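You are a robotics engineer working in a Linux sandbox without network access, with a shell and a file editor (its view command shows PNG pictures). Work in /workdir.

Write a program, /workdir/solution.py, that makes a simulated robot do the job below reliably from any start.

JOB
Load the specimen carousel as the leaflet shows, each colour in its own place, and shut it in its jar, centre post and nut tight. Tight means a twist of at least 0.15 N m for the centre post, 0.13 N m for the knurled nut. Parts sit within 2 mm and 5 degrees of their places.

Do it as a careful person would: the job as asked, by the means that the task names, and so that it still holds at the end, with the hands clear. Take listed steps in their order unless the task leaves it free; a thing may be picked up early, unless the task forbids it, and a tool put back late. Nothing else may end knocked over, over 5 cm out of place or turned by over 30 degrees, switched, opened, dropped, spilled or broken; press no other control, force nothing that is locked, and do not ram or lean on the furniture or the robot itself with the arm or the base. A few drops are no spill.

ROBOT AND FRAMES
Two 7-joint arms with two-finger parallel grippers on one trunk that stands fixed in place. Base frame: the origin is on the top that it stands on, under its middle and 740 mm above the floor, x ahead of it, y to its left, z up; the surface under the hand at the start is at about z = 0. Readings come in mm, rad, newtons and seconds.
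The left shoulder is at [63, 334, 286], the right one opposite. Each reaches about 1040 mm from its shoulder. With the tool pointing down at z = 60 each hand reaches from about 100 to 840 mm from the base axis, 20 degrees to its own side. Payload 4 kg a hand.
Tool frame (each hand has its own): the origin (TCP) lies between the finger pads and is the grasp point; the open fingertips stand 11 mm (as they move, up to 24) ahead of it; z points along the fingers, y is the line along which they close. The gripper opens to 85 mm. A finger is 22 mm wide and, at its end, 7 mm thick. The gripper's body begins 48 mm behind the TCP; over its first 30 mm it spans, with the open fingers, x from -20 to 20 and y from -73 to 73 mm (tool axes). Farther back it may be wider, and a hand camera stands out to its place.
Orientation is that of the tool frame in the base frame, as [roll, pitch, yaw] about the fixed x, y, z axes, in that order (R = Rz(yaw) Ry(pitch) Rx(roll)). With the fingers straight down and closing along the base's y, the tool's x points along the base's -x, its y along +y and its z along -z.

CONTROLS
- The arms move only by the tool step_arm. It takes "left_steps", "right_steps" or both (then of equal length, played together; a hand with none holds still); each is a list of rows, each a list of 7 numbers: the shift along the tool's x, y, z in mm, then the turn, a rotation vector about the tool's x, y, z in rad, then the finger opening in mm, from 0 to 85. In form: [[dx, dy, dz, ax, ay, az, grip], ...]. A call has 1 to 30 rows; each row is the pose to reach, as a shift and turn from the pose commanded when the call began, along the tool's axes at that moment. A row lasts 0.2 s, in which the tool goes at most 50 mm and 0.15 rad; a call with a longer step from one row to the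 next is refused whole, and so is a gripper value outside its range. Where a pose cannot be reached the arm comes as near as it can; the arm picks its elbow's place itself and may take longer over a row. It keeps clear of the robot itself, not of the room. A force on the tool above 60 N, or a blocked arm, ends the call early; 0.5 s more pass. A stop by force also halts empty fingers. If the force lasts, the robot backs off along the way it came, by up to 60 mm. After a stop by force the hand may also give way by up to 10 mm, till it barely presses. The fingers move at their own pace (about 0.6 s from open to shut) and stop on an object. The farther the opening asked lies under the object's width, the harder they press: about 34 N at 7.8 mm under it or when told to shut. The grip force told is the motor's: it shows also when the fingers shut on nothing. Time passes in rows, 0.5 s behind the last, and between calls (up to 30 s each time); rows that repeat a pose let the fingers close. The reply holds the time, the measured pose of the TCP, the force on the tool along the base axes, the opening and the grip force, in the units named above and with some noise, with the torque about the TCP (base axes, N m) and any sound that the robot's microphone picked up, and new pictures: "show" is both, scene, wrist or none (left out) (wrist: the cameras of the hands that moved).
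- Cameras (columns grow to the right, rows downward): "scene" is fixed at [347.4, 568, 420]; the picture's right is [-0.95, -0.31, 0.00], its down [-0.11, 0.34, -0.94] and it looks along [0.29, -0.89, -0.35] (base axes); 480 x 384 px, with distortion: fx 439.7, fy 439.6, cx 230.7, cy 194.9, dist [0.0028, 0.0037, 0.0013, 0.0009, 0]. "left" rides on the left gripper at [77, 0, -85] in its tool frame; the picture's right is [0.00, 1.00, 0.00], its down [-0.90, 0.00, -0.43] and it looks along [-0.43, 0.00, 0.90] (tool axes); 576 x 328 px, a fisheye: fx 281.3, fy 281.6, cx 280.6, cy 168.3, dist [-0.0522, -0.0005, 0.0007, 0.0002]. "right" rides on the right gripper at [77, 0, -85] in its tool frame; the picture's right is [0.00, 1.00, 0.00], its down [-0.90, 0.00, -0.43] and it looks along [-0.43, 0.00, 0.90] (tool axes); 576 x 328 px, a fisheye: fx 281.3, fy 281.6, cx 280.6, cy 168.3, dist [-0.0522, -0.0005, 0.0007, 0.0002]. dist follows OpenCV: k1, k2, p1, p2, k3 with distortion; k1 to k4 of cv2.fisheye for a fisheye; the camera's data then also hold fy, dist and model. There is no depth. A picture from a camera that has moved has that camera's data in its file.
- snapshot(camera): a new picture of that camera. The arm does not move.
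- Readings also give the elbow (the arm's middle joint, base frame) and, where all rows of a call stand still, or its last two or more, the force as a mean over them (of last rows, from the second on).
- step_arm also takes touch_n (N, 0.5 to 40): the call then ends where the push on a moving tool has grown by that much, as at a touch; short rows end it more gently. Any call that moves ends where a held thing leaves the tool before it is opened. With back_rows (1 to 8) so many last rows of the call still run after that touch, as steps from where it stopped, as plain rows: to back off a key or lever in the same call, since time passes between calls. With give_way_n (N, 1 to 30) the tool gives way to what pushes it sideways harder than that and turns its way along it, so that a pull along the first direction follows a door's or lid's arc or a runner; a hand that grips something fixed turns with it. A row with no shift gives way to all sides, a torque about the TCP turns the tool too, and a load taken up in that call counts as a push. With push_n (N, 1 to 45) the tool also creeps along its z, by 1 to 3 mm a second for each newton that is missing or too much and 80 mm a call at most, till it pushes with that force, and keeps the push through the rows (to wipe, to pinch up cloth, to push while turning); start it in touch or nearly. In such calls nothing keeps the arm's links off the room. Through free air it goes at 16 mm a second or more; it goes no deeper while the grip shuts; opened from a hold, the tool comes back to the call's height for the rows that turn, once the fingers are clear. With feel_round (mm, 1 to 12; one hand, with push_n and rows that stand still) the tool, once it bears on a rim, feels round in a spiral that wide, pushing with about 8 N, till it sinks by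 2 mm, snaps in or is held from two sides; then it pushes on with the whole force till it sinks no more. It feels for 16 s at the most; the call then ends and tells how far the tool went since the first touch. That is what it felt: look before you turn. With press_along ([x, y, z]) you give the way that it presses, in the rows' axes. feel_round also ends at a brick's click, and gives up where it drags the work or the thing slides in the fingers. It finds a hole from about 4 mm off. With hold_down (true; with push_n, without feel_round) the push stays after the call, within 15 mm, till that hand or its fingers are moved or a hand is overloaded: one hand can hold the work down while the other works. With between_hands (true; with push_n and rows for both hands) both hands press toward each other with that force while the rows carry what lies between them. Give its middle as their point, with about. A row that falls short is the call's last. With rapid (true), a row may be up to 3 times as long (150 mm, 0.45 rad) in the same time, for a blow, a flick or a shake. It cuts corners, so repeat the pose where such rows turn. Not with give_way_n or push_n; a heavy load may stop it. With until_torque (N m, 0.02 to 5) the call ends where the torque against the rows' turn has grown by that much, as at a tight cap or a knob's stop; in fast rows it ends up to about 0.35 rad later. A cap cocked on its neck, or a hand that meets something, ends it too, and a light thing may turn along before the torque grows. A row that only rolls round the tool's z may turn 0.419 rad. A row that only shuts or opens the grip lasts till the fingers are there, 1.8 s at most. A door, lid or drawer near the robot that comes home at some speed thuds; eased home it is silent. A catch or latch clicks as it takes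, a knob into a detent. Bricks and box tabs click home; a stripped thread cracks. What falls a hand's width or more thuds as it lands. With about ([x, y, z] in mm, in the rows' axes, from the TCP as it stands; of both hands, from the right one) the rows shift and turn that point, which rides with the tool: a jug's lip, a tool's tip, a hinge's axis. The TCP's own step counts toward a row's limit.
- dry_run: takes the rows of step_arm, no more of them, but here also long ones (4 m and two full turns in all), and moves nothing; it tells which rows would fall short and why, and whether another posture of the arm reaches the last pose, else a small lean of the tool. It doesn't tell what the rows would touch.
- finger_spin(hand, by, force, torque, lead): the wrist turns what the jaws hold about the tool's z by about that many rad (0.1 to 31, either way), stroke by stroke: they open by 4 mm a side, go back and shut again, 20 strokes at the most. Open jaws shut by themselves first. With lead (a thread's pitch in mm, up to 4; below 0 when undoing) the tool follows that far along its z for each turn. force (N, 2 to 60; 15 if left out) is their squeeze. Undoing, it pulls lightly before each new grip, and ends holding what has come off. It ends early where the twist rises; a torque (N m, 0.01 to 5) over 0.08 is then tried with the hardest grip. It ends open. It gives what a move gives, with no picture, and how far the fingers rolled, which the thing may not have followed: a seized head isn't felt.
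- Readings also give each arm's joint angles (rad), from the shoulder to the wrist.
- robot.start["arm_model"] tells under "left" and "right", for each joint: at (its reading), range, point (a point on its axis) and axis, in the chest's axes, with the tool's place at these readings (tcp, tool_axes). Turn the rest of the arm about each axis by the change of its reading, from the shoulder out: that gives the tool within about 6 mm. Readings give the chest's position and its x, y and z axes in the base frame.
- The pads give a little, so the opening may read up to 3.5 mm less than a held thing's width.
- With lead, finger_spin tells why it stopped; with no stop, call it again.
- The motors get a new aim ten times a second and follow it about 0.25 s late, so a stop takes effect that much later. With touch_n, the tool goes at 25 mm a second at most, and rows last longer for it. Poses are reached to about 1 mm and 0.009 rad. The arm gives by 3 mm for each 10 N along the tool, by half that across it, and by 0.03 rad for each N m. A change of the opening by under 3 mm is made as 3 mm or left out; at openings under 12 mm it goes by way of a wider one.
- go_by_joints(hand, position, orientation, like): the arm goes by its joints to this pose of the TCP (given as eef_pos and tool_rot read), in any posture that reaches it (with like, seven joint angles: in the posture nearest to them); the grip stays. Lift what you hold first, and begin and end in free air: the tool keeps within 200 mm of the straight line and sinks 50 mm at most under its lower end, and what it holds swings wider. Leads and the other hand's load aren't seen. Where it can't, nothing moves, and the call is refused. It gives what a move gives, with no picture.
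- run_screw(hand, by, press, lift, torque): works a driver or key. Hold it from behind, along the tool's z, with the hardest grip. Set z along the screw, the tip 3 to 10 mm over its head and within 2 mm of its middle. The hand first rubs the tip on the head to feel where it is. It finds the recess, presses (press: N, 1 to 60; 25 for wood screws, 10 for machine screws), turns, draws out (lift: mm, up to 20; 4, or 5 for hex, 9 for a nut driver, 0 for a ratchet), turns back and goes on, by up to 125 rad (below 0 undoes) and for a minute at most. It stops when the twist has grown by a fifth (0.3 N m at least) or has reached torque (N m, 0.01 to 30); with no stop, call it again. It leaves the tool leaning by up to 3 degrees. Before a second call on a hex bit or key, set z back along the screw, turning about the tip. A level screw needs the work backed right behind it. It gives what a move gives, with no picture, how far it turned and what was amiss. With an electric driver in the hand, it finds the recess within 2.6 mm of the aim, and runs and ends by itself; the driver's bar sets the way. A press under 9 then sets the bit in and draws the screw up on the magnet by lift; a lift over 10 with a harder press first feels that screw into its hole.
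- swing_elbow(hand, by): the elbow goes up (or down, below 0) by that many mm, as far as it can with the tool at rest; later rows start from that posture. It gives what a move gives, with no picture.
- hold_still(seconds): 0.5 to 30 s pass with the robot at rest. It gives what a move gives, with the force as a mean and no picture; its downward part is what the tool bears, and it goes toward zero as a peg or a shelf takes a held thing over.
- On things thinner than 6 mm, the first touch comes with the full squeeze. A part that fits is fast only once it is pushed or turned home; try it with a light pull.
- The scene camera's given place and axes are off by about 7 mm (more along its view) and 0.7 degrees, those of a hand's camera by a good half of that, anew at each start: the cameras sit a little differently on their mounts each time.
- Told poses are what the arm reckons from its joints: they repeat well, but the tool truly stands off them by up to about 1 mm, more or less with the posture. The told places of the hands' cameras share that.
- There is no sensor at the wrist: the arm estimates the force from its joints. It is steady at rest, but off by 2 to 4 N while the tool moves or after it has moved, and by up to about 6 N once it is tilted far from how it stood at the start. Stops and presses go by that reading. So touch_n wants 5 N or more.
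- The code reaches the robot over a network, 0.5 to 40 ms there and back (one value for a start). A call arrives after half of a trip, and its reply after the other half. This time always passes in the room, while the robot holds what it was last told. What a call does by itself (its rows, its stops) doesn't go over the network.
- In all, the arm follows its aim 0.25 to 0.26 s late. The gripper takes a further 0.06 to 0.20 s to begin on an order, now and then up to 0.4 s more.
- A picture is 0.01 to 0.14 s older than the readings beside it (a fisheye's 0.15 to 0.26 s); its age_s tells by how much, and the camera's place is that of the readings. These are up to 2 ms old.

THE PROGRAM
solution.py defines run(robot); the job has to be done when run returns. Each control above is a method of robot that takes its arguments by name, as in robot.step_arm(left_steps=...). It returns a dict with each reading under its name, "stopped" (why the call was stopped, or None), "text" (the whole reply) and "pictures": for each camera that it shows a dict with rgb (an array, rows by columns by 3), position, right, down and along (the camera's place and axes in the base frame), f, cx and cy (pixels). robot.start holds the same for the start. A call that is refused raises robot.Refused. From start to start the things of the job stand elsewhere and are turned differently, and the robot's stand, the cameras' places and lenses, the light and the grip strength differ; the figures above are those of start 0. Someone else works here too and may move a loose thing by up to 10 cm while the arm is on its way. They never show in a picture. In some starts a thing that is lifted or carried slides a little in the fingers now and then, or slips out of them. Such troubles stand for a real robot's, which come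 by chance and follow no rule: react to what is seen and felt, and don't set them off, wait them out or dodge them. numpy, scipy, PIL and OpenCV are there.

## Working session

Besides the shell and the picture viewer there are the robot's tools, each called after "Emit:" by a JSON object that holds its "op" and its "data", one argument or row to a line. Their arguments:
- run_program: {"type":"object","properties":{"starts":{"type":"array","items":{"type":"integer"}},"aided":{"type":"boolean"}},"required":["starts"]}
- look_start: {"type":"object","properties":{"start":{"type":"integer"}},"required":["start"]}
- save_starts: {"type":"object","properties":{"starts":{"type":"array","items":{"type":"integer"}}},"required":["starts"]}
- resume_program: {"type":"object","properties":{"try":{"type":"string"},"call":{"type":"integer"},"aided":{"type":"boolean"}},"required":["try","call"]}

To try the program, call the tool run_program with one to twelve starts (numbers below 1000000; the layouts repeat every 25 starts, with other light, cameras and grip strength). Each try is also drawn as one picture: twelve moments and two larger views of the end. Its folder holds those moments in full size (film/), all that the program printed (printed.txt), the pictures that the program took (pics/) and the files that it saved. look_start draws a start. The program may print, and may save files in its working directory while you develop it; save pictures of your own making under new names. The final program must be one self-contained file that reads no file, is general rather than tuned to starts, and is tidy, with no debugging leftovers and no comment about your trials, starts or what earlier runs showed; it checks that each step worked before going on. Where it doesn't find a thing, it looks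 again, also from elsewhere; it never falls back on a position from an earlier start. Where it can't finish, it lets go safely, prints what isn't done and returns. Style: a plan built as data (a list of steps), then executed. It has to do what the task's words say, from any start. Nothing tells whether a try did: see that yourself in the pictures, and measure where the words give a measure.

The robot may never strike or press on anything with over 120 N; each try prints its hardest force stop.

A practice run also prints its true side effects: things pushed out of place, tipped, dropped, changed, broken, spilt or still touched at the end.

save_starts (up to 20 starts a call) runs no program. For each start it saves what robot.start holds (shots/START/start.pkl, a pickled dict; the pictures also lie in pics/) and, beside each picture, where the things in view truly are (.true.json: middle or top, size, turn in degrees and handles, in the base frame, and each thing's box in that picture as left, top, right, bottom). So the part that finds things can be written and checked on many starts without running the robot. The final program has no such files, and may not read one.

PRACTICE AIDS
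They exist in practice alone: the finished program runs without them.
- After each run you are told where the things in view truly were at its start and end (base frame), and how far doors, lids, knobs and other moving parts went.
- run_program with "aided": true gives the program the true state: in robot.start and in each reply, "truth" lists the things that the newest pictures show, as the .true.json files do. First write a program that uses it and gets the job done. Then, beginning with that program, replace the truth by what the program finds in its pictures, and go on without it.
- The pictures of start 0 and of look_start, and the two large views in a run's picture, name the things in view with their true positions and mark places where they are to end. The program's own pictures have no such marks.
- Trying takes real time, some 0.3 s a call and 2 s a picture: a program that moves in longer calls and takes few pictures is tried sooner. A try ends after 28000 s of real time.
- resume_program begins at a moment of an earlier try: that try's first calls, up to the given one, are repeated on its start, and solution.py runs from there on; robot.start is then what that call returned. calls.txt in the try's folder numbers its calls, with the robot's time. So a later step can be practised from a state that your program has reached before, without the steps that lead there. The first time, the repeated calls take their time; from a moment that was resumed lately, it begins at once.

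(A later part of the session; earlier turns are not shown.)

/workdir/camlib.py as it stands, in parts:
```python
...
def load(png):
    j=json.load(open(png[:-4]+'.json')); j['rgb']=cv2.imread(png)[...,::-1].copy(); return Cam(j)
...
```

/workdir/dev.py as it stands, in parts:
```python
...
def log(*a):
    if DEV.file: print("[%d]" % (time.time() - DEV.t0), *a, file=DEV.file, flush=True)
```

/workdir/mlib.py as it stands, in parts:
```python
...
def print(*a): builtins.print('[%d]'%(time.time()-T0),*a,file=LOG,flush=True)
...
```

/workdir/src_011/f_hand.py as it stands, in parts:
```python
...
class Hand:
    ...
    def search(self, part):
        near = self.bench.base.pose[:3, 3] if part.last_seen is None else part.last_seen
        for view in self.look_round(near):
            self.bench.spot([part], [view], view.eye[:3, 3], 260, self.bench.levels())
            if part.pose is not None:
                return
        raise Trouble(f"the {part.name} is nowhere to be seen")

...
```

```bash
cd /workdir
cat > q2.py <<'E'
import sys,re
d=sys.argv[1]; a,b=int(sys.argv[2]),int(sys.argv[3]); n=0; skip=sys.argv[4] if len(sys.argv)>4 else 'spot |seems'
import numpy as np
from scipy.spatial.transform import Rotation as R
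for l in open(f'runs/{d}/log.txt'):
    l=re.sub(r'^\[\d+\] +','',l.rstrip()); m=re.match(r'#(\d+) (\S+) (\{.*?\}) t=(\S+) p=(\[.*?\]) rot=(\[.*?\]) F=(\[.*?\]) Tz=(\S+) w=(\S+) q=(\[.*?\]) ?(.*)',l)
    if m:
        n=int(m[1])
        if a<=n<=b:
            M=R.from_euler('xyz',eval(m[6])).as_matrix(); p=np.round(eval(m[5])).astype(int).tolist()
            print(f"#{n} {m[2]}{'*' if 'show' in m[3] else ''}{'T' if 'touch' in m[3] else ''} {p} h{np.arctan2(M[0,1],-M[1,1]):.2f} t{np.arctan2(M[2,0],-M[2,2]):.2f} w{m[9]} q{re.sub(r' +',' ',m[10])} {m[11][:70]}")
    elif a<=n<=b and not re.search(skip,l): print('  ',re.sub(r'array|np.float64| +(?= )','',l)[:150])
E
for s in 18 20 21 22 23 19; do echo "$s: $(grep -n -m1 -B3 "didn't get where" runs/013_start$s/log.txt | grep -o '#[0-9]*' | tail -n 1)"; done; python3 q2.py 013_start23 40 75
```

```text
18: #114
20: #146
21: #364
22: #156
23: #121
19: #310
#40 step[7]* [724, -297, 137] h0.00 t0.45 w14.8/0 q[ 0.3 0.8 0.5 1.5 -0.6 0.6 0.4] 
#41 step[11]* [544, -553, 139] h0.00 t0.45 w14.8/0 q[-0.4 0.5 0.2 1.9 -0.8 0.5 1.3] 
#42 step[7]* [544, -427, 139] h0.00 t0.45 w14.8/0 q[-0.1 0.4 0.2 2.1 -0.8 0.3 1. ] 
#43 step[7]* [444, -394, 77] h0.00 t0.45 w14.8/0 q[-0.8 0.6 -0.7 2.4 -0.9 -0.3 1.2] 
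#44 step[6]* [447, -298, 77] h0.00 t0.45 w14.8/0 q[-0.4 0.6 -0.7 2.4 -1.1 -0.5 1. ] 
   close []
#45 step[6]* [445, -389, 77] h-0.00 t0.45 w14.8/0 q[-0.8 0.6 -0.7 2.4 -0.9 -0.3 1.2] 
#46 step[6]* [447, -294, 76] h-0.00 t0.45 w14.8/0 q[-0.4 0.6 -0.7 2.4 -1.1 -0.5 1. ] 
   close []
#47 step[6]* [444, -393, 78] h-0.00 t0.45 w14.8/0 q[-0.8 0.6 -0.7 2.4 -0.9 -0.3 1.2] 
#48 step[6]* [448, -298, 77] h-0.00 t0.45 w14.8/0 q[-0.4 0.6 -0.7 2.4 -1.1 -0.5 1. ] 
   close []
#49 step[6]* [452, -402, 77] h-0.00 t0.45 w14.8/0 q[-0.8 0.6 -0.7 2.4 -0.9 -0.3 1.2] 
#50 step[6]* [452, -307, 76] h0.01 t0.45 w14.8/0 q[-0.5 0.6 -0.7 2.4 -1.1 -0.5 1. ] 
   close [('0.26', ([ 514., -632., 0.]), '1.00'), ('0.25', ([ 505., -622., 0.]), '1.00')]
#51 step[8]* [544, -182, 138] h0.00 t0.45 w14.8/0 q[-0.1 0.6 -0.7 2. -1.9 -0.6 1.7] 
#52 step[7]* [543, -57, 138] h0.00 t0.45 w14.8/0 q[ 0.2 0.7 -0.7 1.8 -2. -0.8 1.6] 
#53 step[13]* [414, -403, 138] h-0.00 t0.45 w14.8/0 q[-1. 0.3 -0.8 2.4 -1.9 -0.1 2.2] 
#54 step[7]* [417, -277, 138] h-0.00 t0.45 w14.8/0 q[-0.3 0.3 -0.6 2.4 -1.7 -0.3 1.5] 
#55 step[11]* [525, -495, 77] h-0.00 t0.45 w14.8/0 q[-1. 0.7 -0.7 2.1 -1.8 -0.2 2.3] 
#56 step[6]* [525, -400, 77] h-0.00 t0.45 w14.8/0 q[-0.6 0.6 -0.6 2.2 -1.4 -0.3 1.7] 
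   close []
#57 step[6]* [443, -392, 77] h-0.00 t0.45 w14.8/0 q[-0.9 0.6 -0.8 2.4 -1. -0.4 1.3] 
#58 step[6]* [448, -297, 77] h-0.00 t0.45 w14.8/0 q[-0.5 0.7 -0.9 2.4 -1.2 -0.6 1.1] 
   close []
#59 step[6]* [444, -390, 77] h-0.00 t0.45 w14.8/0 q[-0.9 0.6 -0.8 2.4 -1. -0.4 1.3] 
#60 step[6]* [448, -295, 77] h-0.00 t0.45 w14.8/0 q[-0.5 0.7 -0.9 2.4 -1.2 -0.6 1.1] 
   close []
#61 step[6]* [442, -398, 77] h-0.00 t0.45 w14.8/0 q[-0.9 0.6 -0.8 2.4 -1. -0.4 1.3] 
#62 step[6]* [449, -302, 77] h-0.00 t0.45 w14.8/0 q[-0.5 0.7 -0.9 2.4 -1.2 -0.6 1.1] 
   close []
#63 step[8]* [365, -182, 138] h-0.00 t0.45 w14.8/0 q[-0.1 0.4 -1. 2.4 -1.7 -0.7 1.1] 
#64 step[7]* [364, -57, 138] h-0.00 t0.45 w14.8/0 q[ 0.3 0.6 -1. 2.2 -1.9 -0.9 1. ] 
#65 step[7]* [359, -140, 77] h0.01 t0.45 w14.8/0 q[ 0.2 0.7 -0.9 2.4 -1.5 -0.8 0.7] 
#66 step[6]* [359, -45, 78] h0.01 t0.45 w14.8/0 q[ 0.4 0.7 -0.9 2.2 -1.6 -0.9 0.8] 
   close [('0.84', ([ 355., -140., 0.]), '1.00'), ('0.13', ([ 356., -125., 0.]), '1.00'), ('0.12', ([ 369., -144., 0.]), '1.00'), ('0.09', ([ 343., -151.
   grasp plate [ 354.68 -140.23 36.28 0.06 0. ] width 22.0 opening 34.0
#67 step[7]* [354, -141, 81] h0.06 t0.00 w33.9/0 q[-0.2 0.9 -1.3 2.1 -2.1 -1. 1.6] 
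   measure plate shift [-0.26 -0.32 0. ] share 1.00 paint 1.00
   grasp plate [ 354.42 -140.55 36.28 0.59 0. ] width 22.0 opening 34.0
#68 step[7]* [354, -141, 81] h0.59 t0.00 w33.9/0 q[-0.2 1. -1.3 2.1 -2. -1.1 2. ] 
   measure plate shift [0.42 0.11 0. ] share 1.00 paint 1.00
#69 step[9]T [355, -141, 37] h0.58 t0.00 w33.9/0 q[-0.2 1.1 -1.2 2.1 -1.9 -1. 1.9] 
#70 step[1] [355, -141, 36] h0.59 t0.00 w21.1/34 q[-0.2 1.1 -1.2 2.1 -1.9 -1. 1.9] 
#71 step[21]* [545, -364, 107] h0.26 t-0.00 w21.1/34 q[-0.7 1.1 -1.3 1.6 -2.1 -1.3 2.6] 
   hold plate [ 0.21 0. 36.5 ] shift [-0.2 -0.12 0. ] 0.86 free [-0.19 -0.11 0.02] [-0. 0.07 -0. ] 0.87
   yaw in hand -0.0
   carousel [ 564.04 -359.51 -0.03] 30.3 shift [-0.22 -0.07 -0.03] share 1.00
   hole None
#72 step[26]T [564, -360, 56] h0.26 t-0.00 w21.1/34 q[-0.7 1.2 -1.2 1.6 -2. -1.3 2.6] stopped in row 26 (right hand): the force on the tool changed by as mu
   lower plate [0.11 0.15 0.03] comp [-0.28 -0.18]
#73 step[1] [564, -360, 56] h0.26 t-0.00 w30.0/0 q[-0.7 1.2 -1.2 1.6 -2. -1.3 2.6] 
#74 step[4]* [564, -360, 102] h0.26 t-0.00 w30.0/0 q[-0.7 1.1 -1.3 1.6 -2.1 -1.3 2.6] 
   left plate [ 0.56 -0.44 0. ] share 0.84
   === STEP screw the centre post tight
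   grasp centre post [ 656.53 -243.04 29.39 0.15 0. ] width 19.8 opening 31.8
#75 step[7]* [657, -242, 74] h0.15 t-0.01 w32.8/0 q[-0.3 1.2 -1.2 1.2 -2.1 -1.4 2.5] 
   measure centre post shift [-0.25 -0.56 0. ] share 0.82 paint 1.00
```

```bash
cd /workdir; python3 - <<'E'
import pickle,re,glob,numpy as np
st=pickle.load(open('shots/0/start.pkl','rb')); m=st['arm_model']['right']
for k,v in m.items(): print(k,np.round(v,3).tolist())
for d in sorted(glob.glob('runs/013*')):
    Q=[(int(a),np.array(b.split(),float)) for a,b in re.findall(r'#(\d+) [^\n]*? q=\[(.*?)\]',open(d+'/log.txt').read())][5:]
    A=np.array([q for n,q in Q]); bad=[n for n,q in Q if q[5]<0]
    runs=[n for n in bad if n-1 not in bad]
    print(d[9:],'q2 %.1f..%.1f q4 %.1f..%.1f q5min %.1f'%(A[:,2].min(),A[:,2].max(),A[:,4].min(),A[:,4].max(),A[:,5].min()),'flips at',runs[:12],len(bad))
E
head -c 1500 runs/013_start18/calls.txt
```

```text
at [0.493, 0.439, 1.106, 1.461, -0.391, 1.476, -2.532]
range [[-3.054, 3.054], [-2.199, 2.199], [-3.054, 3.054], [0.035, 2.531], [-3.054, 3.054], [-2.042, 2.042], [-3.054, 3.054]]
point [[60.0, -330.0, -128.3], [62.5, -334.7, 0.0], [144.4, -298.0, 190.4], [226.4, -250.7, 378.4], [399.8, -364.6, 357.1], [486.4, -424.8, 347.5], [486.9, -425.2, 180.1]]
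axis [[0.0, 0.0, 1.0], [-0.473, 0.881, 0.0], [-0.375, -0.201, -0.905], [0.501, 0.778, -0.38], [-0.816, 0.57, 0.09], [0.572, 0.82, -0.001], [-0.002, 0.003, 1.0]]
1 3.4 s step_arm
2 4.3 s step_arm
3 13.9 s go_by_joints
4 14.8 s step_arm
5 16.8 s step_arm
6 19.4 s step_arm
7 21.4 s step_arm
8 25.7 s step_arm
9 28.9 s step_arm
10 32.0 s step_arm
11 51.9 s step_arm
12 54.1 s step_arm
13 56.7 s step_arm
14 57.9 s step_arm
15 62.0 s step_arm
16 68.0 s step_arm
17 68.9 s step_arm
18 70.3 s step_arm
19 73.3 s step_arm
20 75.9 s step_arm
21 76.9 s step_arm
22 80.5 s step_arm
23 83.7 s step_arm
24 84.7 s step_arm
25 86.0 s step_arm
26 89.4 s step_arm
27 92.0 s step_arm
28 93.1 s step_arm
29 98.2 s step_arm
30 99.1 s step_arm
31 101.2 s step_arm
32 103.2 s step_arm
33 111.4 s step_arm
34 113.2 s step_arm
35 115.5 s step_arm
36 117.2 s step_arm
37 119.3 s step_arm
38 121.1 s step_arm
39 125.5 s step_arm
40 127.5 s step_arm
41 133.0 s step_arm
42 134.7 s step_arm
43 137.9 s step_arm
44 141.8 s step_arm
45 143.7 s step_arm
46 149.0 s step_arm
47 151.0 s step_arm
48 156.9 s step_arm
49 158.6 s step_arm
50 164.5 s step_arm
51 165.6 s step_arm
52 166.3 s step_arm
53 167.3 s step_arm
54 170.4 s step_arm
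55 172.4 s step_arm
56 178.6 s step_arm
57 180.3 s step_arm
58 186.6 s step_arm
59 188.6 s step_arm
60 189.3 s step_arm
61 190.3 s step_arm
62 193.7 s step_arm
63 195.7 s step_arm
64 200.5 s step_arm
65 202.3 s step_arm
66 204.2 s step_arm
67 205.9 s step_arm
68 213.1 s step_arm
69 214.9 s step_arm
70 215.6 s step_arm
71 216.5 s step_arm
72 220.2 s step_arm
73 222.2 s step_arm
74 228.3 s step_arm
75 230.1 s step_arm
76 232.5 s step_arm
77 234.3 s step_aTraceback (most recent call last):
  File "<stdin>", line 3, in <module>
    return _wrapfunc(a, 'round', decimals=decimals, out=out)
    return _wrapit(obj, method, *args, **kwds)
    result = getattr(arr, method)(*args, **kwds)
numpy._core._exceptions._UFuncOutputCastingError: Cannot cast ufunc 'multiply' output from dtype('float64') to dtype('bool') with casting rule 'same_kind'
```

```bash
cd /workdir; python3 q2.py 013_start18 28 116 | cut -c1-140
```

```text
#28 step[1] [479, 63, 37] h0.76 t-0.00 w18.1/28 q[ 0.5 1. -0.5 1.3 0.5 1. -0.4] 
   DROP black stub row 2 of 22 [482.09 25.15 57.96]
#29 step[22]* [501, -265, 79] h0.15 t-0.00 w0.0/22 q[-0.2 0.7 -0.5 1.8 0.4 0.8 -0.4] 
   TROUBLE the black stub slipped out of the fingers
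   === STEP put the black stub in its place
#30 step[2] [501, -265, 109] h0.15 t-0.00 w0.0/23 q[-0.2 0.6 -0.5 1.8 0.4 0.8 -0.4] 
#31 step[7]* [472, -325, 130] h0.00 t0.45 w14.7/0 q[-0.1 0.3 -0.1 2.3 0.7 0.1 -0.7] 
#32 step[7]* [472, -200, 130] h0.00 t0.45 w14.7/0 q[ 0.6 0.4 0.2 2.3 0.6 0.2 -1. ] 
#33 step[9]* [448, -393, 66] h-0.00 t0.44 w14.7/0 q[-0.3 0.5 -0. 2.4 0.4 -0.3 -0.2] 
#34 step[6]* [455, -300, 68] h-0.00 t0.44 w14.7/0 q[ 0.2 0.5 0.2 2.4 0.1 -0.2 -0.2] 
   close [('0.15', ([ 379., -391., 0.]), '0.68'), ('0.12', ([ 380., -391., 0.]), '-0.12'), ('0.12', ([ 380., -391., 0.]), '-0.12'), ('0.11',
#35 step[6]* [449, -392, 67] h-0.00 t0.44 w14.7/0 q[-0.3 0.5 -0. 2.4 0.4 -0.3 -0.2] 
#36 step[6]* [454, -299, 69] h-0.00 t0.44 w14.7/0 q[ 0.2 0.5 0.2 2.4 0.1 -0.2 -0.2] 
   close []
#37 step[7]* [539, -174, 66] h0.00 t0.45 w14.7/0 q[ 0.6 0.6 0.3 2.1 -0.1 0. -0.3] 
#38 step[6]* [538, -81, 67] h0.00 t0.45 w14.7/0 q[ 0.9 0.7 0.4 1.9 -0.2 0.2 -0.5] 
   close [('0.33', ([ 547., -107., 12.]), '-0.13'), ('0.29', ([ 600., -110., 12.]), '-0.15'), ('0.27', ([ 565., -127., 12.]), '-0.14'), ('0.
#39 step[13]* [550, -420, 131] h0.00 t0.45 w14.7/0 q[-0.4 0.5 -0.2 2.1 -0.1 0.2 0.3] 
#40 step[7]* [549, -295, 132] h0.00 t0.45 w14.7/0 q[ 0.2 0.4 0.1 2.1 -0.1 0.2 0. ] 
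#41 step[8]* [448, -391, 67] h0.00 t0.45 w14.7/0 q[-0.4 0.5 -0.2 2.4 -0.1 -0.2 0.3] 
#42 step[6]* [455, -297, 69] h0.00 t0.45 w14.7/0 q[ 0.1 0.5 -0.1 2.4 -0.4 -0.3 0.2] 
   close [('0.57', ([ 449., -499., 12.]), '1.00'), ('0.53', ([ 463., -512., 12.]), '1.00'), ('0.51', ([ 475., -518., -0.]), '-0.13'), ('0.48
   grasp black stub [ 449.09 -499.47 37.96 -0.42 0. ] width 18.0 opening 30.0
#43 step[9]* [449, -500, 83] h-0.43 t0.00 w29.6/0 q[-0.2 0.6 0.4 1.9 -0.3 0.7 0.3] 
   measure black stub shift [-5.96 -5.79 0. ] share 0.37 paint 1.00
#44 step[16]* [497, -94, 181] h-0.01 t0.44 w14.7/0 q[ 1. 0.4 0.4 2. 0.2 0.5 -0.8] 
#45 step[7]* [498, 56, 180] h0.00 t0.45 w14.7/0 q[ 1.2 0.6 0.4 1.6 0.2 0.7 -1. ] 
#46 step[19]* [418, -529, 130] h-0.00 t0.44 w14.7/0 q[-1. 0.4 -0.3 2.3 -0.8 0.2 1.4] 
#47 step[7]* [420, -405, 131] h-0.00 t0.44 w14.7/0 q[-0.6 0.3 -0.4 2.4 -0.9 0. 1.2] 
#48 step[6]* [415, -473, 56] h0.00 t0.44 w14.7/1 q[-1.1 0.7 -0.7 2.4 -0.7 -0.3 1.3] 
#49 step[6]* [450, -395, 64] h-0.00 t0.45 w14.7/0 q[-0.8 0.6 -0.7 2.4 -0.8 -0.4 1.1] 
   close [('0.67', ([ 436., -533., -0.]), '0.68'), ('0.53', ([ 434., -540., -0.]), '-0.12'), ('0.51', ([ 433., -541., -0.]), '-0.13'), ('0.4
   grasp black stub [ 436.22 -533.18 26.78 1.27 0. ] width 18.0 opening 30.0
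#50 step[13]* [438, -534, 74] h1.27 t0.00 w29.6/0 q[-0.5 0.6 0. 1.9 -0. 0.7 1.8] 
   measure black stub shift [-2.17 -1.74 0. ] share 0.56 paint 1.00
#51 step[10]T [438, -534, 71] h1.23 t0.00 w29.6/0 q[-0.5 0.6 0. 1.9 -0. 0.6 1.8] stopped in row 3 (right hand): the force on the tool change
#52 step[1] [438, -534, 71] h1.23 t0.00 w29.6/0 q[-0.5 0.6 0. 1.9 -0. 0.6 1.8] 
   TROUBLE the fingers didn't get hold of the black stub
   === STEP put the black stub in its place
#53 step[2] [437, -534, 102] h1.23 t0.00 w29.6/0 q[-0.5 0.5 0. 1.9 -0. 0.7 1.8] 
#54 step[13]* [406, -513, 131] h-0.02 t0.45 w14.7/0 q[-0.9 0.3 -0.2 2.3 -1. 0.3 1.6] 
#55 step[7]* [422, -393, 131] h0.00 t0.45 w14.7/0 q[-0.6 0.3 -0.3 2.4 -1.2 0. 1.4] 
#56 step[7]* [414, -475, 55] h0.00 t0.45 w14.7/0 q[-1.2 0.8 -0.9 2.4 -1. -0.4 1.6] 
#57 step[6]* [450, -398, 62] h0.00 t0.45 w14.7/0 q[-0.9 0.8 -1. 2.4 -1.1 -0.6 1.4] 
   close [('0.70', ([ 436., -540., 0.]), '0.69'), ('0.62', ([ 437., -540., -0.]), '0.68'), ('0.61', ([ 430., -542., -0.]), '-0.12'), ('0.52'
   grasp black stub [ 439.67 -534.7 28.19 1.05 -0.31] width 18.0 opening 30.0
#58 step[13]* [446, -523, 71] h1.05 t-0.31 w29.6/0 q[-0.1 0.7 0.2 1.8 0.3 0.7 1.1] 
   measure black stub shift [-0.04 -0.22 0. ] share 0.81 paint 1.00
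#59 step[10]T [444, -527, 52] h1.02 t-0.33 w29.6/0 q[-0.1 0.7 0.2 1.8 0.3 0.7 1.1] stopped in row 7 (right hand): the force on the tool chan
#60 step[1] [444, -527, 52] h1.02 t-0.33 w29.6/0 q[-0.1 0.7 0.2 1.8 0.3 0.7 1.1] 
   TROUBLE the fingers didn't get hold of the black stub
   === STEP put the black stub in its place
#61 step[2] [444, -527, 83] h1.02 t-0.33 w29.6/0 q[-0.1 0.6 0.2 1.8 0.3 0.8 1.1] 
#62 step[14]* [407, -519, 131] h-0.00 t0.45 w14.7/0 q[-1. 0.3 -0.3 2.3 -0.9 0.2 1.5] 
#63 step[7]* [421, -397, 131] h-0.00 t0.45 w14.7/0 q[-0.6 0.3 -0.4 2.4 -1. 0. 1.2] 
#64 step[6]* [412, -473, 67] h0.00 t0.45 w14.7/0 q[-1.1 0.6 -0.8 2.4 -0.8 -0.3 1.4] 
#65 step[6]* [449, -389, 67] h0.00 t0.45 w14.7/0 q[-0.8 0.7 -0.8 2.4 -0.9 -0.4 1.2] 
   close []
#66 step[6]* [412, -485, 67] h-0.00 t0.45 w14.7/0 q[-1.2 0.6 -0.7 2.4 -0.8 -0.2 1.4] 
#67 step[6]* [446, -402, 67] h0.00 t0.45 w14.7/0 q[-0.8 0.7 -0.8 2.4 -0.9 -0.4 1.2] 
   close [('0.70', ([ 426., -548., -0.]), '0.68'), ('0.62', ([ 440., -574., -0.]), '-0.13'), ('0.57', ([ 449., -594., 0.]), '-0.12'), ('0.55
   grasp black stub [ 427.39 -541.94 28.14 1.28 -0.31] width 18.0 opening 30.0
#68 step[14]* [432, -528, 71] h1.28 t-0.32 w29.6/0 q[0. 0.6 0.4 2. 0.1 0.6 1.5] 
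   measure black stub shift [ 1.19 -0.33 0. ] share 0.70 paint 1.00
#69 step[10]T [432, -533, 58] h1.28 t-0.31 w29.6/0 q[0. 0.7 0.4 2. 0.1 0.5 1.5] stopped in row 6 (right hand): the force on the tool changed
#70 step[1] [432, -533, 58] h1.28 t-0.31 w29.6/0 q[0. 0.7 0.4 2. 0.1 0.5 1.5] 
   TROUBLE the fingers didn't get hold of the black stub
   === STEP put the black stub in its place
#71 step[2] [432, -533, 88] h1.28 t-0.31 w29.6/0 q[0. 0.6 0.4 1.9 0.1 0.6 1.5] 
#72 step[15]* [397, -507, 131] h0.00 t0.44 w14.7/0 q[-0.7 0.3 0.1 2.4 -1.1 0.3 1.8] 
#73 step[7]* [424, -388, 130] h0.00 t0.44 w14.7/0 q[-0.4 0.3 -0.1 2.4 -1.3 0.1 1.6] 
#74 step[7]* [413, -471, 66] h0.00 t0.45 w14.7/0 q[-0.4 0.5 0.2 2.5 -2.1 0.4 2.6] 
#75 step[6]* [450, -387, 66] h0.00 t0.44 w14.7/0 q[-0. 0.5 0.2 2.5 -2.4 0.3 2.6] 
   close []
#76 step[7]* [493, -521, 67] h0.00 t0.45 w14.7/0 q[-0.9 0.7 -0.5 2.1 -1.8 -0.1 2.4] 
#77 step[6]* [493, -427, 67] h0.00 t0.45 w14.7/0 q[-0.2 0.5 0.1 2.3 -2.1 0.2 2.4] 
   close [('0.40', ([ 508., -700., 12.]), '1.00'), ('0.17', ([ 507., -688., 12.]), '1.00')]
#78 step[8]* [378, -477, 131] h0.00 t0.45 w14.7/0 q[-1.5 0.4 -1. 2.4 -2.1 -0.2 2.7] 
#79 step[7]* [430, -359, 132] h-0.00 t0.45 w14.7/0 q[-0.3 0.3 -0.2 2.4 -1.9 -0. 2.1] 
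#80 step[7]* [411, -475, 66] h-0.00 t0.45 w14.7/0 q[-0.6 0.5 0. 2.5 -2.2 0.3 2.8] 
#81 step[6]* [449, -392, 66] h-0.00 t0.44 w14.7/0 q[-0.1 0.5 0.2 2.5 -2.4 0.3 2.7] 
   close [('0.31', ([ 326., -484., -0.]), '0.68'), ('0.28', ([ 326., -482., -0.]), '-0.12'), ('0.25', ([ 326., -484., -0.]), '0.68'), ('0.15
#82 step[6]* [409, -475, 66] h-0.00 t0.44 w14.7/0 q[-0.5 0.5 0.1 2.5 -2.1 0.3 2.7] 
#83 step[6]* [449, -392, 66] h-0.00 t0.44 w14.7/0 q[-0.1 0.5 0.2 2.5 -2.4 0.3 2.7] 
   close []
#84 step[6]* [411, -473, 67] h-0.00 t0.44 w14.7/0 q[-0.5 0.5 0.1 2.5 -2.1 0.3 2.7] 
#85 step[6]* [449, -390, 67] h-0.00 t0.44 w14.7/0 q[-0.1 0.5 0.2 2.5 -2.5 0.3 2.7] 
   close []
#86 step[9]* [551, -560, 131] h-0.00 t0.44 w14.7/0 q[-1.2 0.8 -1. 1.9 -2.2 -0.6 2.8] 
#87 step[7]* [551, -435, 131] h-0.00 t0.44 w14.7/0 q[-0.9 0.6 -0.9 2. -2. -0.4 2.4] 
#88 step[8]* [410, -476, 66] h0.00 t0.45 w14.7/0 q[-0.6 0.5 0.1 2.5 -2.1 0.3 2.7] 
#89 step[6]* [448, -394, 67] h0.00 t0.45 w14.7/0 q[-0.1 0.5 0.2 2.5 -2.4 0.3 2.7] 
   close []
#90 step[12]* [743, -574, 91] h0.00 t0.45 w14.7/0 q[-0.8 1.1 -0.9 1.2 -2.2 -0.8 3. ] 
#91 step[6]* [743, -481, 91] h0.00 t0.45 w14.7/0 q[-0.7 1. -0.9 1.3 -2.1 -0.7 2.7] 
   close []
#92 step[12]* [405, -438, 131] h0.00 t0.45 w14.7/0 q[-1.1 0.4 -0.8 2.4 -2. -0.1 2.4] 
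#93 step[7]* [432, -311, 131] h0.00 t0.44 w14.7/0 q[-0. 0.3 -0.1 2.4 -1.7 -0.1 1.6] 
#94 step[9]* [411, -475, 67] h0.00 t0.44 w14.7/0 q[-0.6 0.5 0. 2.4 -2.2 0.3 2.7] 
#95 step[6]* [449, -392, 68] h0.00 t0.44 w14.7/0 q[-0.1 0.5 0.2 2.4 -2.4 0.3 2.7] 
   close []
#96 step[6]* [506, -326, 89] h0.00 t0.44 w14.7/0 q[ 0.1 0.5 0.1 2.3 -2.5 0.1 2.5] 
#97 step[6]* [506, -224, 89] h0.00 t0.44 w14.7/0 q[ 0.5 0.5 0.3 2.2 -2.6 -0. 2.3] 
   close [('0.23', ([ 527., -296., 30.]), '-1.00'), ('0.14', ([ 533., -275., 30.]), '-1.00'), ('0.10', ([ 544., -294., 30.]), '-1.00'), ('0.
#98 step[10]* [410, -478, 67] h-0.00 t0.44 w14.7/0 q[-0.4 0.5 0.3 2.5 -2. 0.4 2.6] 
#99 step[6]* [448, -395, 67] h0.00 t0.44 w14.7/0 q[-0. 0.5 0.3 2.5 -2.3 0.4 2.5] 
   close [('0.47', ([ 432., -574., 12.]), '1.00'), ('0.47', ([ 420., -563., 12.]), '1.00'), ('0.45', ([ 411., -560., -0.]), '0.68'), ('0.41'
#100 step[5]* [485, -343, 85] h0.00 t0.44 w14.7/0 q[ 0.1 0.5 0.2 2.3 -2.3 0.2 2.3] 
#101 step[6]* [486, -241, 85] h0.00 t0.44 w14.7/0 q[ 0.6 0.5 0.4 2.3 -2.5 0.1 2.2] 
   close [('0.28', ([ 485., -263., 30.]), '0.68'), ('0.25', ([ 494., -266., 30.]), '-0.13'), ('0.24', ([ 519., -298., 30.]), '-1.00'), ('0.2
#102 step[9]* [551, -420, 130] h0.00 t0.44 w14.7/0 q[-0.7 0.5 -0.6 2. -2.4 -0.3 2.7] 
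#103 step[7]* [550, -294, 130] h0.00 t0.44 w14.7/0 q[-0.1 0.5 -0.3 2.1 -2.3 -0.3 2.3] 
#104 step[10]* [423, -460, 54] h0.00 t0.44 w14.7/0 q[-0.5 0.5 0. 2.4 -2.4 0.3 2.9] 
#105 step[6]* [454, -379, 68] h0.00 t0.44 w14.7/0 q[-0. 0.5 0.2 2.4 -2.5 0.3 2.7] 
   close [('0.07', ([ 432., -377., -0.]), '-0.12'), ('0.07', ([ 431., -375., -0.]), '-0.12'), ('0.04', ([ 430., -378., -0.]), '0.68'), ('0.0
#106 step[5]* [452, -336, 85] h0.00 t0.44 w14.7/0 q[ 0.2 0.4 0.2 2.4 -2.6 0.2 2.6] 
#107 step[6]* [452, -235, 84] h-0.00 t0.45 w14.7/0 q[ 0.7 0.5 0.5 2.4 -2.6 0.1 2.3] 
   close [('0.30', ([ 458., -296., 30.]), '-0.11'), ('0.29', ([ 472., -272., 30.]), '-0.13'), ('0.25', ([ 462., -283., 30.]), '-0.12'), ('0.
#108 step[11]* [593, -518, 107] h0.00 t0.45 w14.7/0 q[-0.9 0.8 -0.8 1.8 -2.2 -0.4 2.8] 
#109 step[6]* [593, -404, 108] h0.00 t0.45 w14.7/0 q[-0.6 0.6 -0.6 2. -2.1 -0.3 2.4] 
   close [('0.14', ([ 623., -468., 52.]), '-1.00'), ('0.13', ([ 632., -455., 52.]), '-1.00'), ('0.10', ([ 612., -495., 0.]), '-1.00'), ('0.1
#110 step[7]* [723, -320, 74] h0.00 t0.45 w14.7/0 q[-0.3 0.9 -0.6 1.5 -2.2 -0.5 2.4] 
#111 step[6]* [724, -233, 76] h-0.00 t0.44 w14.7/0 q[-0.1 0.9 -0.5 1.5 -2.1 -0.6 2.2] 
   close [('0.07', ([ 748., -285., 0.]), '-0.12'), ('0.03', ([ 748., -285., -0.]), '0.68'), ('0.02', ([ 749., -283., 0.]), '-0.12'), ('0.02'
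#112 step[14]* [730, -600, 131] h-0.00 t0.44 w14.7/0 q[-0.9 1.1 -1. 1.2 -2.2 -0.9 3.1] 
#113 step[7]* [730, -475, 131] h-0.00 t0.44 w14.7/0 q[-0.7 1. -1. 1.4 -2.1 -0.8 2.7] 
#114 step[8]* [826, -564, 130] h0.00 t0.45 w14.7/0 q[-0.7 1.4 -1.5 0.7 -1.7 -1.2 3.1] right hand out of reach, approached as far as the arm 
   TROUBLE the arm didn't get where it was sent (None)
   === STEP put the black stub in its place
#115 step[2] [825, -564, 148] h0.00 t0.45 w14.7/0 q[-0.6 1.4 -1.8 0.7 -1.5 -1.4 3.1] right hand out of reach, approached as far as the arm c
#116 step[14]* [401, -505, 144] h0.00 t0.46 w14.7/0 q[-1.5 1.3 -1.9 2.3 -1.6 -1.4 2.3] the right upper arm leant on something, up to 67 N ha
   TROUBLE the arm didn't get where it was sent (stopped in row 14 (right hand): the arm was blocked (upper arm on something outside); the c
   === STEP put the black stub in its place
```

```bash
cd /workdir; for s in 413 415; do n=$(grep -B1 -m1 "TROUBLE" runs/013_start$s/log.txt | grep -o '#[0-9]*' | tr -d '#'); python3 q2.py 013_start$s $((n-1)) $((n+21)) 'spot ' | cut -c1-135 | grep -v "seems.* 0.[01]" | head -n $((s==413?50:24)); echo; done; grep -h "left the tool" runs/01[13]*/log.txt | cut -c180-520 | head -3
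```

```text
#134 step[26]* [572, -446, 80] h-0.39 t0.00 w17.6/38 q[-0.2 0.7 0. 1.5 -0. 0.9 -0.1] 
   hold red stub [-0.27 -0. 25.8 ] shift [-0.8 -0.32 0. ] 0.71 free [-2.04 -0.24 1.64] [-0. 2.46 0. ] 0.62
   carousel [ 570.34 -379.93 0.08] 55.0 shift [ 0.25 -0.01 -0.05] share 0.86
   hole [-0.91 0.15 0. ]
#135 step[12]T [572, -447, 64] h-0.39 t0.00 w0.0/28 q[-0.2 0.8 0. 1.5 -0. 0.8 -0.1] stopped in row 8 (right hand): the force on the too
   TROUBLE the red stub slipped out of the fingers
   === STEP put the red stub in its place
#136 step[2] [572, -446, 92] h-0.39 t0.00 w0.0/31 q[-0.2 0.7 0. 1.5 -0. 0.9 -0.1] stopped in row 2 (right hand): the held thing left th
#137 step[9]* [538, -511, 145] h0.00 t0.44 w14.7/0 q[-0.7 0.5 -0.3 2. -0.1 0.3 0.6] 
#138 step[7]* [538, -387, 144] h0.00 t0.44 w14.7/0 q[-0.3 0.4 -0.1 2.1 -0.1 0.2 0.3] 
   seems red stub 0.73 [ 571.05 -445.15 30.08] 1.00
#139 step[7]* [538, -499, 98] h0.00 t0.44 w14.7/0 q[-0.7 0.6 -0.3 2. -0.1 0.2 0.6] 
#140 step[6]* [538, -397, 98] h0.00 t0.44 w14.7/0 q[-0.3 0.5 -0.2 2.1 -0.1 0.1 0.3] 
   close [('0.59', ([ 571., -445., 30.]), '1.00'), ('0.57', ([ 571., -445., 30.]), '1.00'), ('0.39', ([ 571., -447., 30.]), '0.68'), ('
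   === STEP put the teal stub in its place
   grasp teal stub [ 559.6 -153.43 37.96 0.35 0. ] width 18.0 opening 30.0
#141 step[11]* [560, -154, 83] h0.35 t-0.00 w30.1/0 q[ 0.3 0.8 0. 1.5 -0. 0.9 0. ] 
   measure teal stub shift [-2.21 -0.68 0. ] share 0.93 paint 1.00
#142 step[10]T [558, -154, 38] h0.35 t-0.00 w30.1/0 q[ 0.3 0.8 0. 1.5 -0. 0.8 0. ] 
#143 step[1] [558, -154, 38] h0.35 t0.00 w17.9/37 q[ 0.3 0.8 0. 1.5 -0. 0.8 0. ] 
#144 step[21]* [611, -433, 80] h-0.18 t0.00 w17.9/37 q[-0.1 0.8 0.1 1.4 -0.1 0.9 0.1] 
   hold teal stub [-0.46 0. 25.7 ] shift [-0.13 -0.14 -0. ] 0.82 free [ 0.69 -0.08 -0.91] [ 0. 2.31 -0. ] 0.77
   carousel [ 570.25 -379.44 -0.17] 55.0 shift [-0.09 0.49 -0.26] share 0.89
   hole [-0.81 -0.18 0. ]
#145 step[12]T [610, -432, 56] h-0.18 t0.00 w17.9/38 q[-0.1 0.8 0.1 1.4 -0.1 0.9 0.1] stopped in row 12 (right hand): the force on the 
   lower teal stub [0.2 0.17 0.17] comp [-0.12 0.16]
#146 step[1] [610, -432, 56] h-0.18 t0.00 w26.4/0 q[-0.1 0.8 0.1 1.4 -0.1 0.9 0.1] 
#147 step[4]* [610, -433, 100] h-0.18 t0.00 w26.4/0 q[-0.1 0.8 0.1 1.4 -0.1 1. 0.1] 
   left teal stub [-0.43 -0.09 0. ] share 0.77
   === STEP put the pink stub in its place
   grasp pink stub [462.03 -45.97 37.96 0.63 0. ] width 18.0 opening 30.0
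#148 step[15]* [462, -46, 81] h0.62 t0.00 w30.4/0 q[ 0.6 0.7 -0.1 1.7 0.1 0.8 -0.1] 
   measure pink stub shift [-1.7 -2.11 0. ] share 0.90 paint 1.00
#149 step[9]T [460, -48, 38] h0.62 t0.00 w30.4/0 q[ 0.6 0.8 -0.1 1.7 0.1 0.7 -0.1] 
#150 step[1] [460, -48, 38] h0.63 t-0.00 w17.9/38 q[ 0.6 0.8 -0.1 1.7 0.1 0.7 -0.1] 
#151 step[25]* [634, -399, 79] h-0.29 t-0.01 w17.9/38 q[-0.1 0.9 0.1 1.3 -0.1 1. -0.1] 
   hold pink stub [ 0.19 0. 26. ] shift [-0.36 0. -0. ] 0.83 free [-0.89 0.04 0.85] [0. 0.79 0. ] 0.81
   carousel [ 570.1 -379.91 -0.11] 55.0 shift [-0.15 -0.46 0.06] share 0.99
   hole [-0.63 0.02 0. ]
#152 step[12]T [633, -399, 56] h-0.29 t-0.01 w17.9/38 q[-0.1 0.9 0.1 1.3 -0.1 0.9 -0.1] stopped in row 12 (right hand): the force on th
   lower pink stub [ 0.27 -0.02 -0.09] comp [-0.24 0.05]
#153 step[1] [633, -399, 56] h-0.29 t-0.01 w26.4/0 q[-0.1 0.9 0.1 1.3 -0.1 0.9 -0.1] 
#154 step[4]* [632, -399, 101] h-0.29 t-0.01 w26.4/0 q[-0.1 0.8 0.1 1.3 -0.1 1. -0.1] 
   left pink stub [-0.23 0. 0. ] share 0.84
   === STEP put the green stub in its place
   grasp green stub [497.93 -13.67 37.96 0.64 0. ] width 18.0 opening 30.0
#155 step[14]* [498, -13, 83] h0.64 t0.00 w30.4/0 q[ 0.6 0.8 -0.1 1.5 0.1 0.9 -0.1] 
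   measure green stub shift [-3.12 -1.9 0. ] share 0.92 paint 1.00
#156 step[10]T [495, -16, 38] h0.63 t0.00 w30.4/0 q[ 0.6 0.8 -0.1 1.5 0.1 0.8 -0.1] 

#174 step[1] [766, -537, 79] h-0.28 t0.11 w28.3/38 q[-0.3 1.2 0. 0.5 -0. 1.3 0. ] 
#175 step[22]* [677, -463, 138] h-0.19 t0.11 w0.0/26 q[-0.2 0.8 0. 1.1 -0. 1.1 0. ] stopped in row 8 (right hand): the held thing left 
   TROUBLE the lid slipped out of the fingers
   === STEP put the lid in its place
#176 step[2] [677, -464, 168] h-0.19 t0.10 w0.0/26 q[-0.2 0.8 0. 1.1 -0. 1.1 0. ] 
#177 step[6]* [647, -525, 145] h0.00 t0.44 w14.8/0 q[-0.5 0.7 -0.2 1.6 -0.1 0.5 0.5] 
#178 step[7]* [648, -400, 145] h-0.00 t0.45 w14.8/0 q[-0.2 0.6 -0.1 1.7 -0.1 0.4 0.2] 
   seems lid 0.88 [ 701.61 -480.3 0. ] 1.00
#179 step[7]* [672, -537, 126] h0.00 t0.45 w14.8/0 q[-0.5 0.7 -0.2 1.5 -0.1 0.5 0.5] 
#180 step[6]* [672, -422, 126] h-0.00 t0.45 w14.8/0 q[-0.3 0.7 -0.1 1.7 -0.1 0.4 0.3] 
   close [('0.79', ([ 702., -481., 0.]), '1.00'), ('0.23', ([ 704., -475., 0.]), '1.00')]
   grasp lid [ 702.04 -480.76 77.88 -0.22 0. ] width 28.0 opening 40.0
#181 step[7]* [702, -480, 123] h-0.22 t-0.00 w40.0/0 q[-0.2 1. 0.1 0.8 -0.1 1.3 0. ] 
   measure lid shift [0. 0.1 0. ] share 0.83 paint 1.00
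#182 step[9]T [702, -480, 78] h-0.22 t-0.00 w40.0/0 q[-0.2 1. 0.1 0.9 -0.1 1.2 0. ] 
#183 step[1] [702, -480, 78] h-0.22 t-0.00 w28.3/38 q[-0.2 1. 0.1 0.9 -0.1 1.2 0. ] 
#184 step[19]* [538, -352, 140] h-0.03 t-0.01 w28.0/38 q[-0. 0.6 0. 1.6 -0. 0.9 0. ] 
   hold lid [ 0.61 0. 77.9 ] shift [ 2.16 0.23 -0. ] 0.49 free [-1. -0.01 2.81] [-0. -0.94 -0. ] 0.76
   carousel [ 537.41 -351.64 -0.1 ] 38.2 shift [-0.49 0.18 -0.42] share 0.86
   hole None
#185 step[20]T [536, -352, 97] h-0.03 t0.01 w28.0/38 q[-0. 0.6 0. 1.7 -0. 0.8 0. ] stopped in row 20 (right hand): the force on the too
   lower lid [-0.3 -0.17 0.39] comp [-0.07 -0.16]
#186 step[1] [537, -352, 97] h-0.03 t0.01 w37.5/0 q[-0. 0.6 0. 1.7 -0. 0.8 0. ] 
#187 step[4]* [537, -352, 142] h-0.03 t0.01 w37.5/0 q[-0. 0.6 0. 1.7 -0. 0.9 0. ] 

ped in row 5 (right hand): the held thing left the tool; the commanded pose is now the measured one
 in row 7 (right hand): the held thing left the tool; the commanded pose is now the measured one
right hand): the held thing left the tool; the commanded pose is now the measured one
```

```bash
cd /workdir; python3 - <<'E'
import pickle,re,glob,numpy as np
for d in sorted(glob.glob('runs/013*')):
    Q=[(int(a),np.array(b.split(),float)) for a,b in re.findall(r'#(\d+) [^\n]*? q=\[(.*?)\]',open(d+'/log.txt').read())][5:]
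    A=np.array([q for n,q in Q]); bad=[n for n,q in Q if q[5]<0]
    runs=[n for n in bad if n-1 not in bad]
    print(d[9:],'q2 %.1f..%.1f q4 %.1f..%.1f q5min %.1f'%(A[:,2].min(),A[:,2].max(),A[:,4].min(),A[:,4].max(),A[:,5].min()),'flips at',runs[:8],len(bad))
st=pickle.load(open('shots/0/start.pkl','rb')); print(st['arm_model']['right'].keys()); print(st['arm_model']['right']['tcp'])
E
python3 - <<'E'
import json,glob
for s in (0,18,21,23):
    for c in ('scene','right'):
        print(s,c,[ (t['name'],t['centre'],t.get('size'),t.get('turn')) for t in json.load(open(f'/workdir/shots/{s}/pics/000_{c}.true.json'))['things'] if 'leaf' in t['name']])
E
```

```text
start17 q2 -0.9..0.9 q4 -0.5..1.0 q5min -0.3 flips at [45, 50, 52, 60, 76, 142, 144, 148] 15
start18 q2 -2.0..0.5 q4 -2.6..0.7 q5min -1.4 flips at [33, 41, 48, 56, 64, 76, 78, 86] 61
start19 q2 -1.6..1.2 q4 -2.5..2.4 q5min -1.9 flips at [47, 238, 249] 155
start20 q2 -0.9..2.3 q4 -0.5..2.2 q5min -1.9 flips at [46, 52, 64, 88] 282
start21 q2 -2.1..1.5 q4 -2.6..0.7 q5min -1.7 flips at [82, 102, 112, 174, 179, 185, 193, 284] 178
start22 q2 -1.9..1.2 q4 -2.5..0.7 q5min -1.9 flips at [28, 115, 121, 127, 130, 137, 140] 54
start23 q2 -1.9..0.5 q4 -3.0..0.7 q5min -1.7 flips at [19, 29, 35, 43] 206
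start24 q2 -0.8..0.5 q4 -0.1..0.7 q5min 0.2 flips at [] 0
start413 q2 -0.8..0.9 q4 -0.7..0.7 q5min -0.7 flips at [159, 167, 180, 188] 14
start414 q2 -0.8..0.9 q4 -0.7..0.7 q5min 0.1 flips at [] 0
start415 q2 -0.8..1.0 q4 -0.8..0.7 q5min 0.1 flips at [] 0
start416 q2 -0.8..0.9 q4 -0.7..0.7 q5min 0.1 flips at [] 0
dict_keys(['at', 'range', 'point', 'axis', 'slides', 'tcp', 'tool_axes'])
[487.3, -425.7, 38.0]
0 scene []
0 right []
18 scene []
18 right []
21 scene []
21 right []
23 scene []
23 right []
Leaflet order: plate, post, mounts, collars, stubs(yellow,black,orange,blue,white | red,teal,pink,green,purple), lid, nut.
CCW from key (seen from above): purple0 yellow36 black72 orange108 blue144 white180 red216 teal252 pink288 green324; mounts black60 green180 red300
base: r95 top z15, red ring r87.5 z16, pedestal z20 r52, stud M8 top z55, key pin r3 at R42 top z31. truth yaw-90 = key direction
plate: r80, top z10, hub r11 top z24, bore r4.4, key ring r5.8 at R42, pockets r13.2 at R34, holes r2 at R66. On base: z20..44
--
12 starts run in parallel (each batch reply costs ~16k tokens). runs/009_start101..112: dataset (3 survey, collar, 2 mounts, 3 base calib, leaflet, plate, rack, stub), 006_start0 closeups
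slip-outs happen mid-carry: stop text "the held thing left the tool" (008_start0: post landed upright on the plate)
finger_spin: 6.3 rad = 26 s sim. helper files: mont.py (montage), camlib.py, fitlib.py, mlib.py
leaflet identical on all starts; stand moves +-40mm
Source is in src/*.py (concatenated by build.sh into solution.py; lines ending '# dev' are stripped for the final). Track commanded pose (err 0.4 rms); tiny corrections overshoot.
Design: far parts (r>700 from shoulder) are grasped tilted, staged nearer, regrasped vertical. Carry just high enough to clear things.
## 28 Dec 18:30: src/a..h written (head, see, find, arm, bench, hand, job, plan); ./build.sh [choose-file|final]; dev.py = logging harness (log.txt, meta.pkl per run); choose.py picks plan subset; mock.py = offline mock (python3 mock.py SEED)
--
--
413-416 full OK. Drop tests 17-24: elbow falls outward onto leaflet in search/tilted moves (18,19,20,21,22,23); 17 stub on rack not found.
```

```bash
cd /workdir; grep -n "DROP\|TROUBLE" runs/013_start17/log.txt | cut -c1-120; python3 q2.py 013_start17 0 999 'spot ' | grep -a "seems.* \[ *5[789][0-9.]* *-1[12]\|close.*\[ 5[789][0-9]., -1[12]" | cut -c1-150 | head; python3 q2.py 013_start17 26 36 'spot ' | cut -c1-130 | head -n 40
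```

```text
15:[80] TROUBLE the base's red ring doesn't show clearly
85:[384] DROP yellow stub row 2 of 14 [ 585.33 -129.06   67.  ]
87:[398] TROUBLE the yellow stub slipped out of the fingers
495:[2445] TROUBLE the yellow stub is nowhere to be seen
   seems yellow stub 0.67 [ 585.27 -119.28 12.03] 0.69
   close [('0.38', ([ 586., -122., 12.]), '0.70'), ('0.35', ([ 585., -121., 12.]), '0.70'), ('0.27', ([ 584., -122., 12.]), '-0.12'), ('0.24', ([ 583.
   seems yellow stub 0.66 [ 585.8 -119.25 12.05] 0.69
   seems yellow stub 0.50 [ 584.68 -121.4 12. ] -0.12
   seems yellow stub 0.50 [ 584.86 -121.47 12. ] -0.12
   seems yellow stub 0.42 [ 585.79 -119.76 12. ] 1.00
   seems yellow stub 0.55 [ 585.74 -119.08 12.04] 0.69
   close [('0.43', ([ 585., -121., 12.]), '0.69'), ('0.42', ([ 586., -121., 12.]), '0.70'), ('0.32', ([ 584., -121., 12.]), '-0.12'), ('0.27', ([ 583.
   seems yellow stub 0.54 [ 586.15 -119.22 12.05] 0.69
   seems yellow stub 0.42 [ 584.84 -121.31 11.98] -0.13
#26 step[26]T [538, -321, 56] h0.51 t-0.00 w22.0/38 q[-0.3 0.8 -0.6 1.7 0.6 0.8 0. ] stopped in row 26 (right hand): the force on 
   lower plate [ 0.35 -0.21 -0.33] comp [ 0.15 -0.08]
#27 step[1] [539, -321, 56] h0.51 t-0.00 w30.8/0 q[-0.3 0.8 -0.6 1.7 0.6 0.8 0. ] 
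#28 step[4]* [539, -320, 101] h0.51 t-0.00 w30.4/0 q[-0.4 0.7 -0.6 1.7 0.5 0.9 0.1] 
   left plate [0.36 0.16 0. ] share 0.91
   === STEP put the yellow stub in its place
   grasp yellow stub [602.09 -92.77 37.96 0.42 0. ] width 18.0 opening 30.0
#29 step[9]* [602, -93, 83] h0.42 t0.00 w30.4/0 q[ 0.2 0.9 -0.5 1.2 0.5 1.1 -0.3] 
   measure yellow stub shift [-1.62 -1.2 0. ] share 0.91 paint 1.00
#30 step[10]T [600, -94, 37] h0.42 t0.00 w30.4/0 q[ 0.2 1. -0.5 1.3 0.5 1. -0.3] 
#31 step[1] [600, -94, 38] h0.42 t0.00 w18.0/38 q[ 0.2 1. -0.5 1.3 0.5 1. -0.3] 
   DROP yellow stub row 2 of 14 [ 585.33 -129.06 67. ]
#32 step[14]* [532, -255, 81] h0.17 t0.00 w0.0/30 q[-0.1 0.7 -0.5 1.7 0.4 0.8 -0.4] 
   TROUBLE the yellow stub slipped out of the fingers
   === STEP put the yellow stub in its place
#33 step[2] [532, -254, 110] h0.17 t0.01 w0.0/30 q[-0.2 0.7 -0.5 1.7 0.4 0.9 -0.3] 
#34 step[7]* [496, -318, 145] h0.00 t0.45 w14.7/0 q[-0.2 0.3 -0.3 2.2 0.7 0.2 -0.7] 
#35 step[7]* [496, -193, 146] h0.00 t0.45 w14.7/0 q[ 0.3 0.4 -0.1 2.2 0.8 0.3 -1.1] 
   seems yellow stub 0.67 [ 585.27 -119.28 12.03] 0.69
#36 step[6]* [548, -167, 81] h0.00 t0.44 w14.7/0 q[ 0.5 0.6 0.1 2. 0.9 0.2 -1.3] 
```

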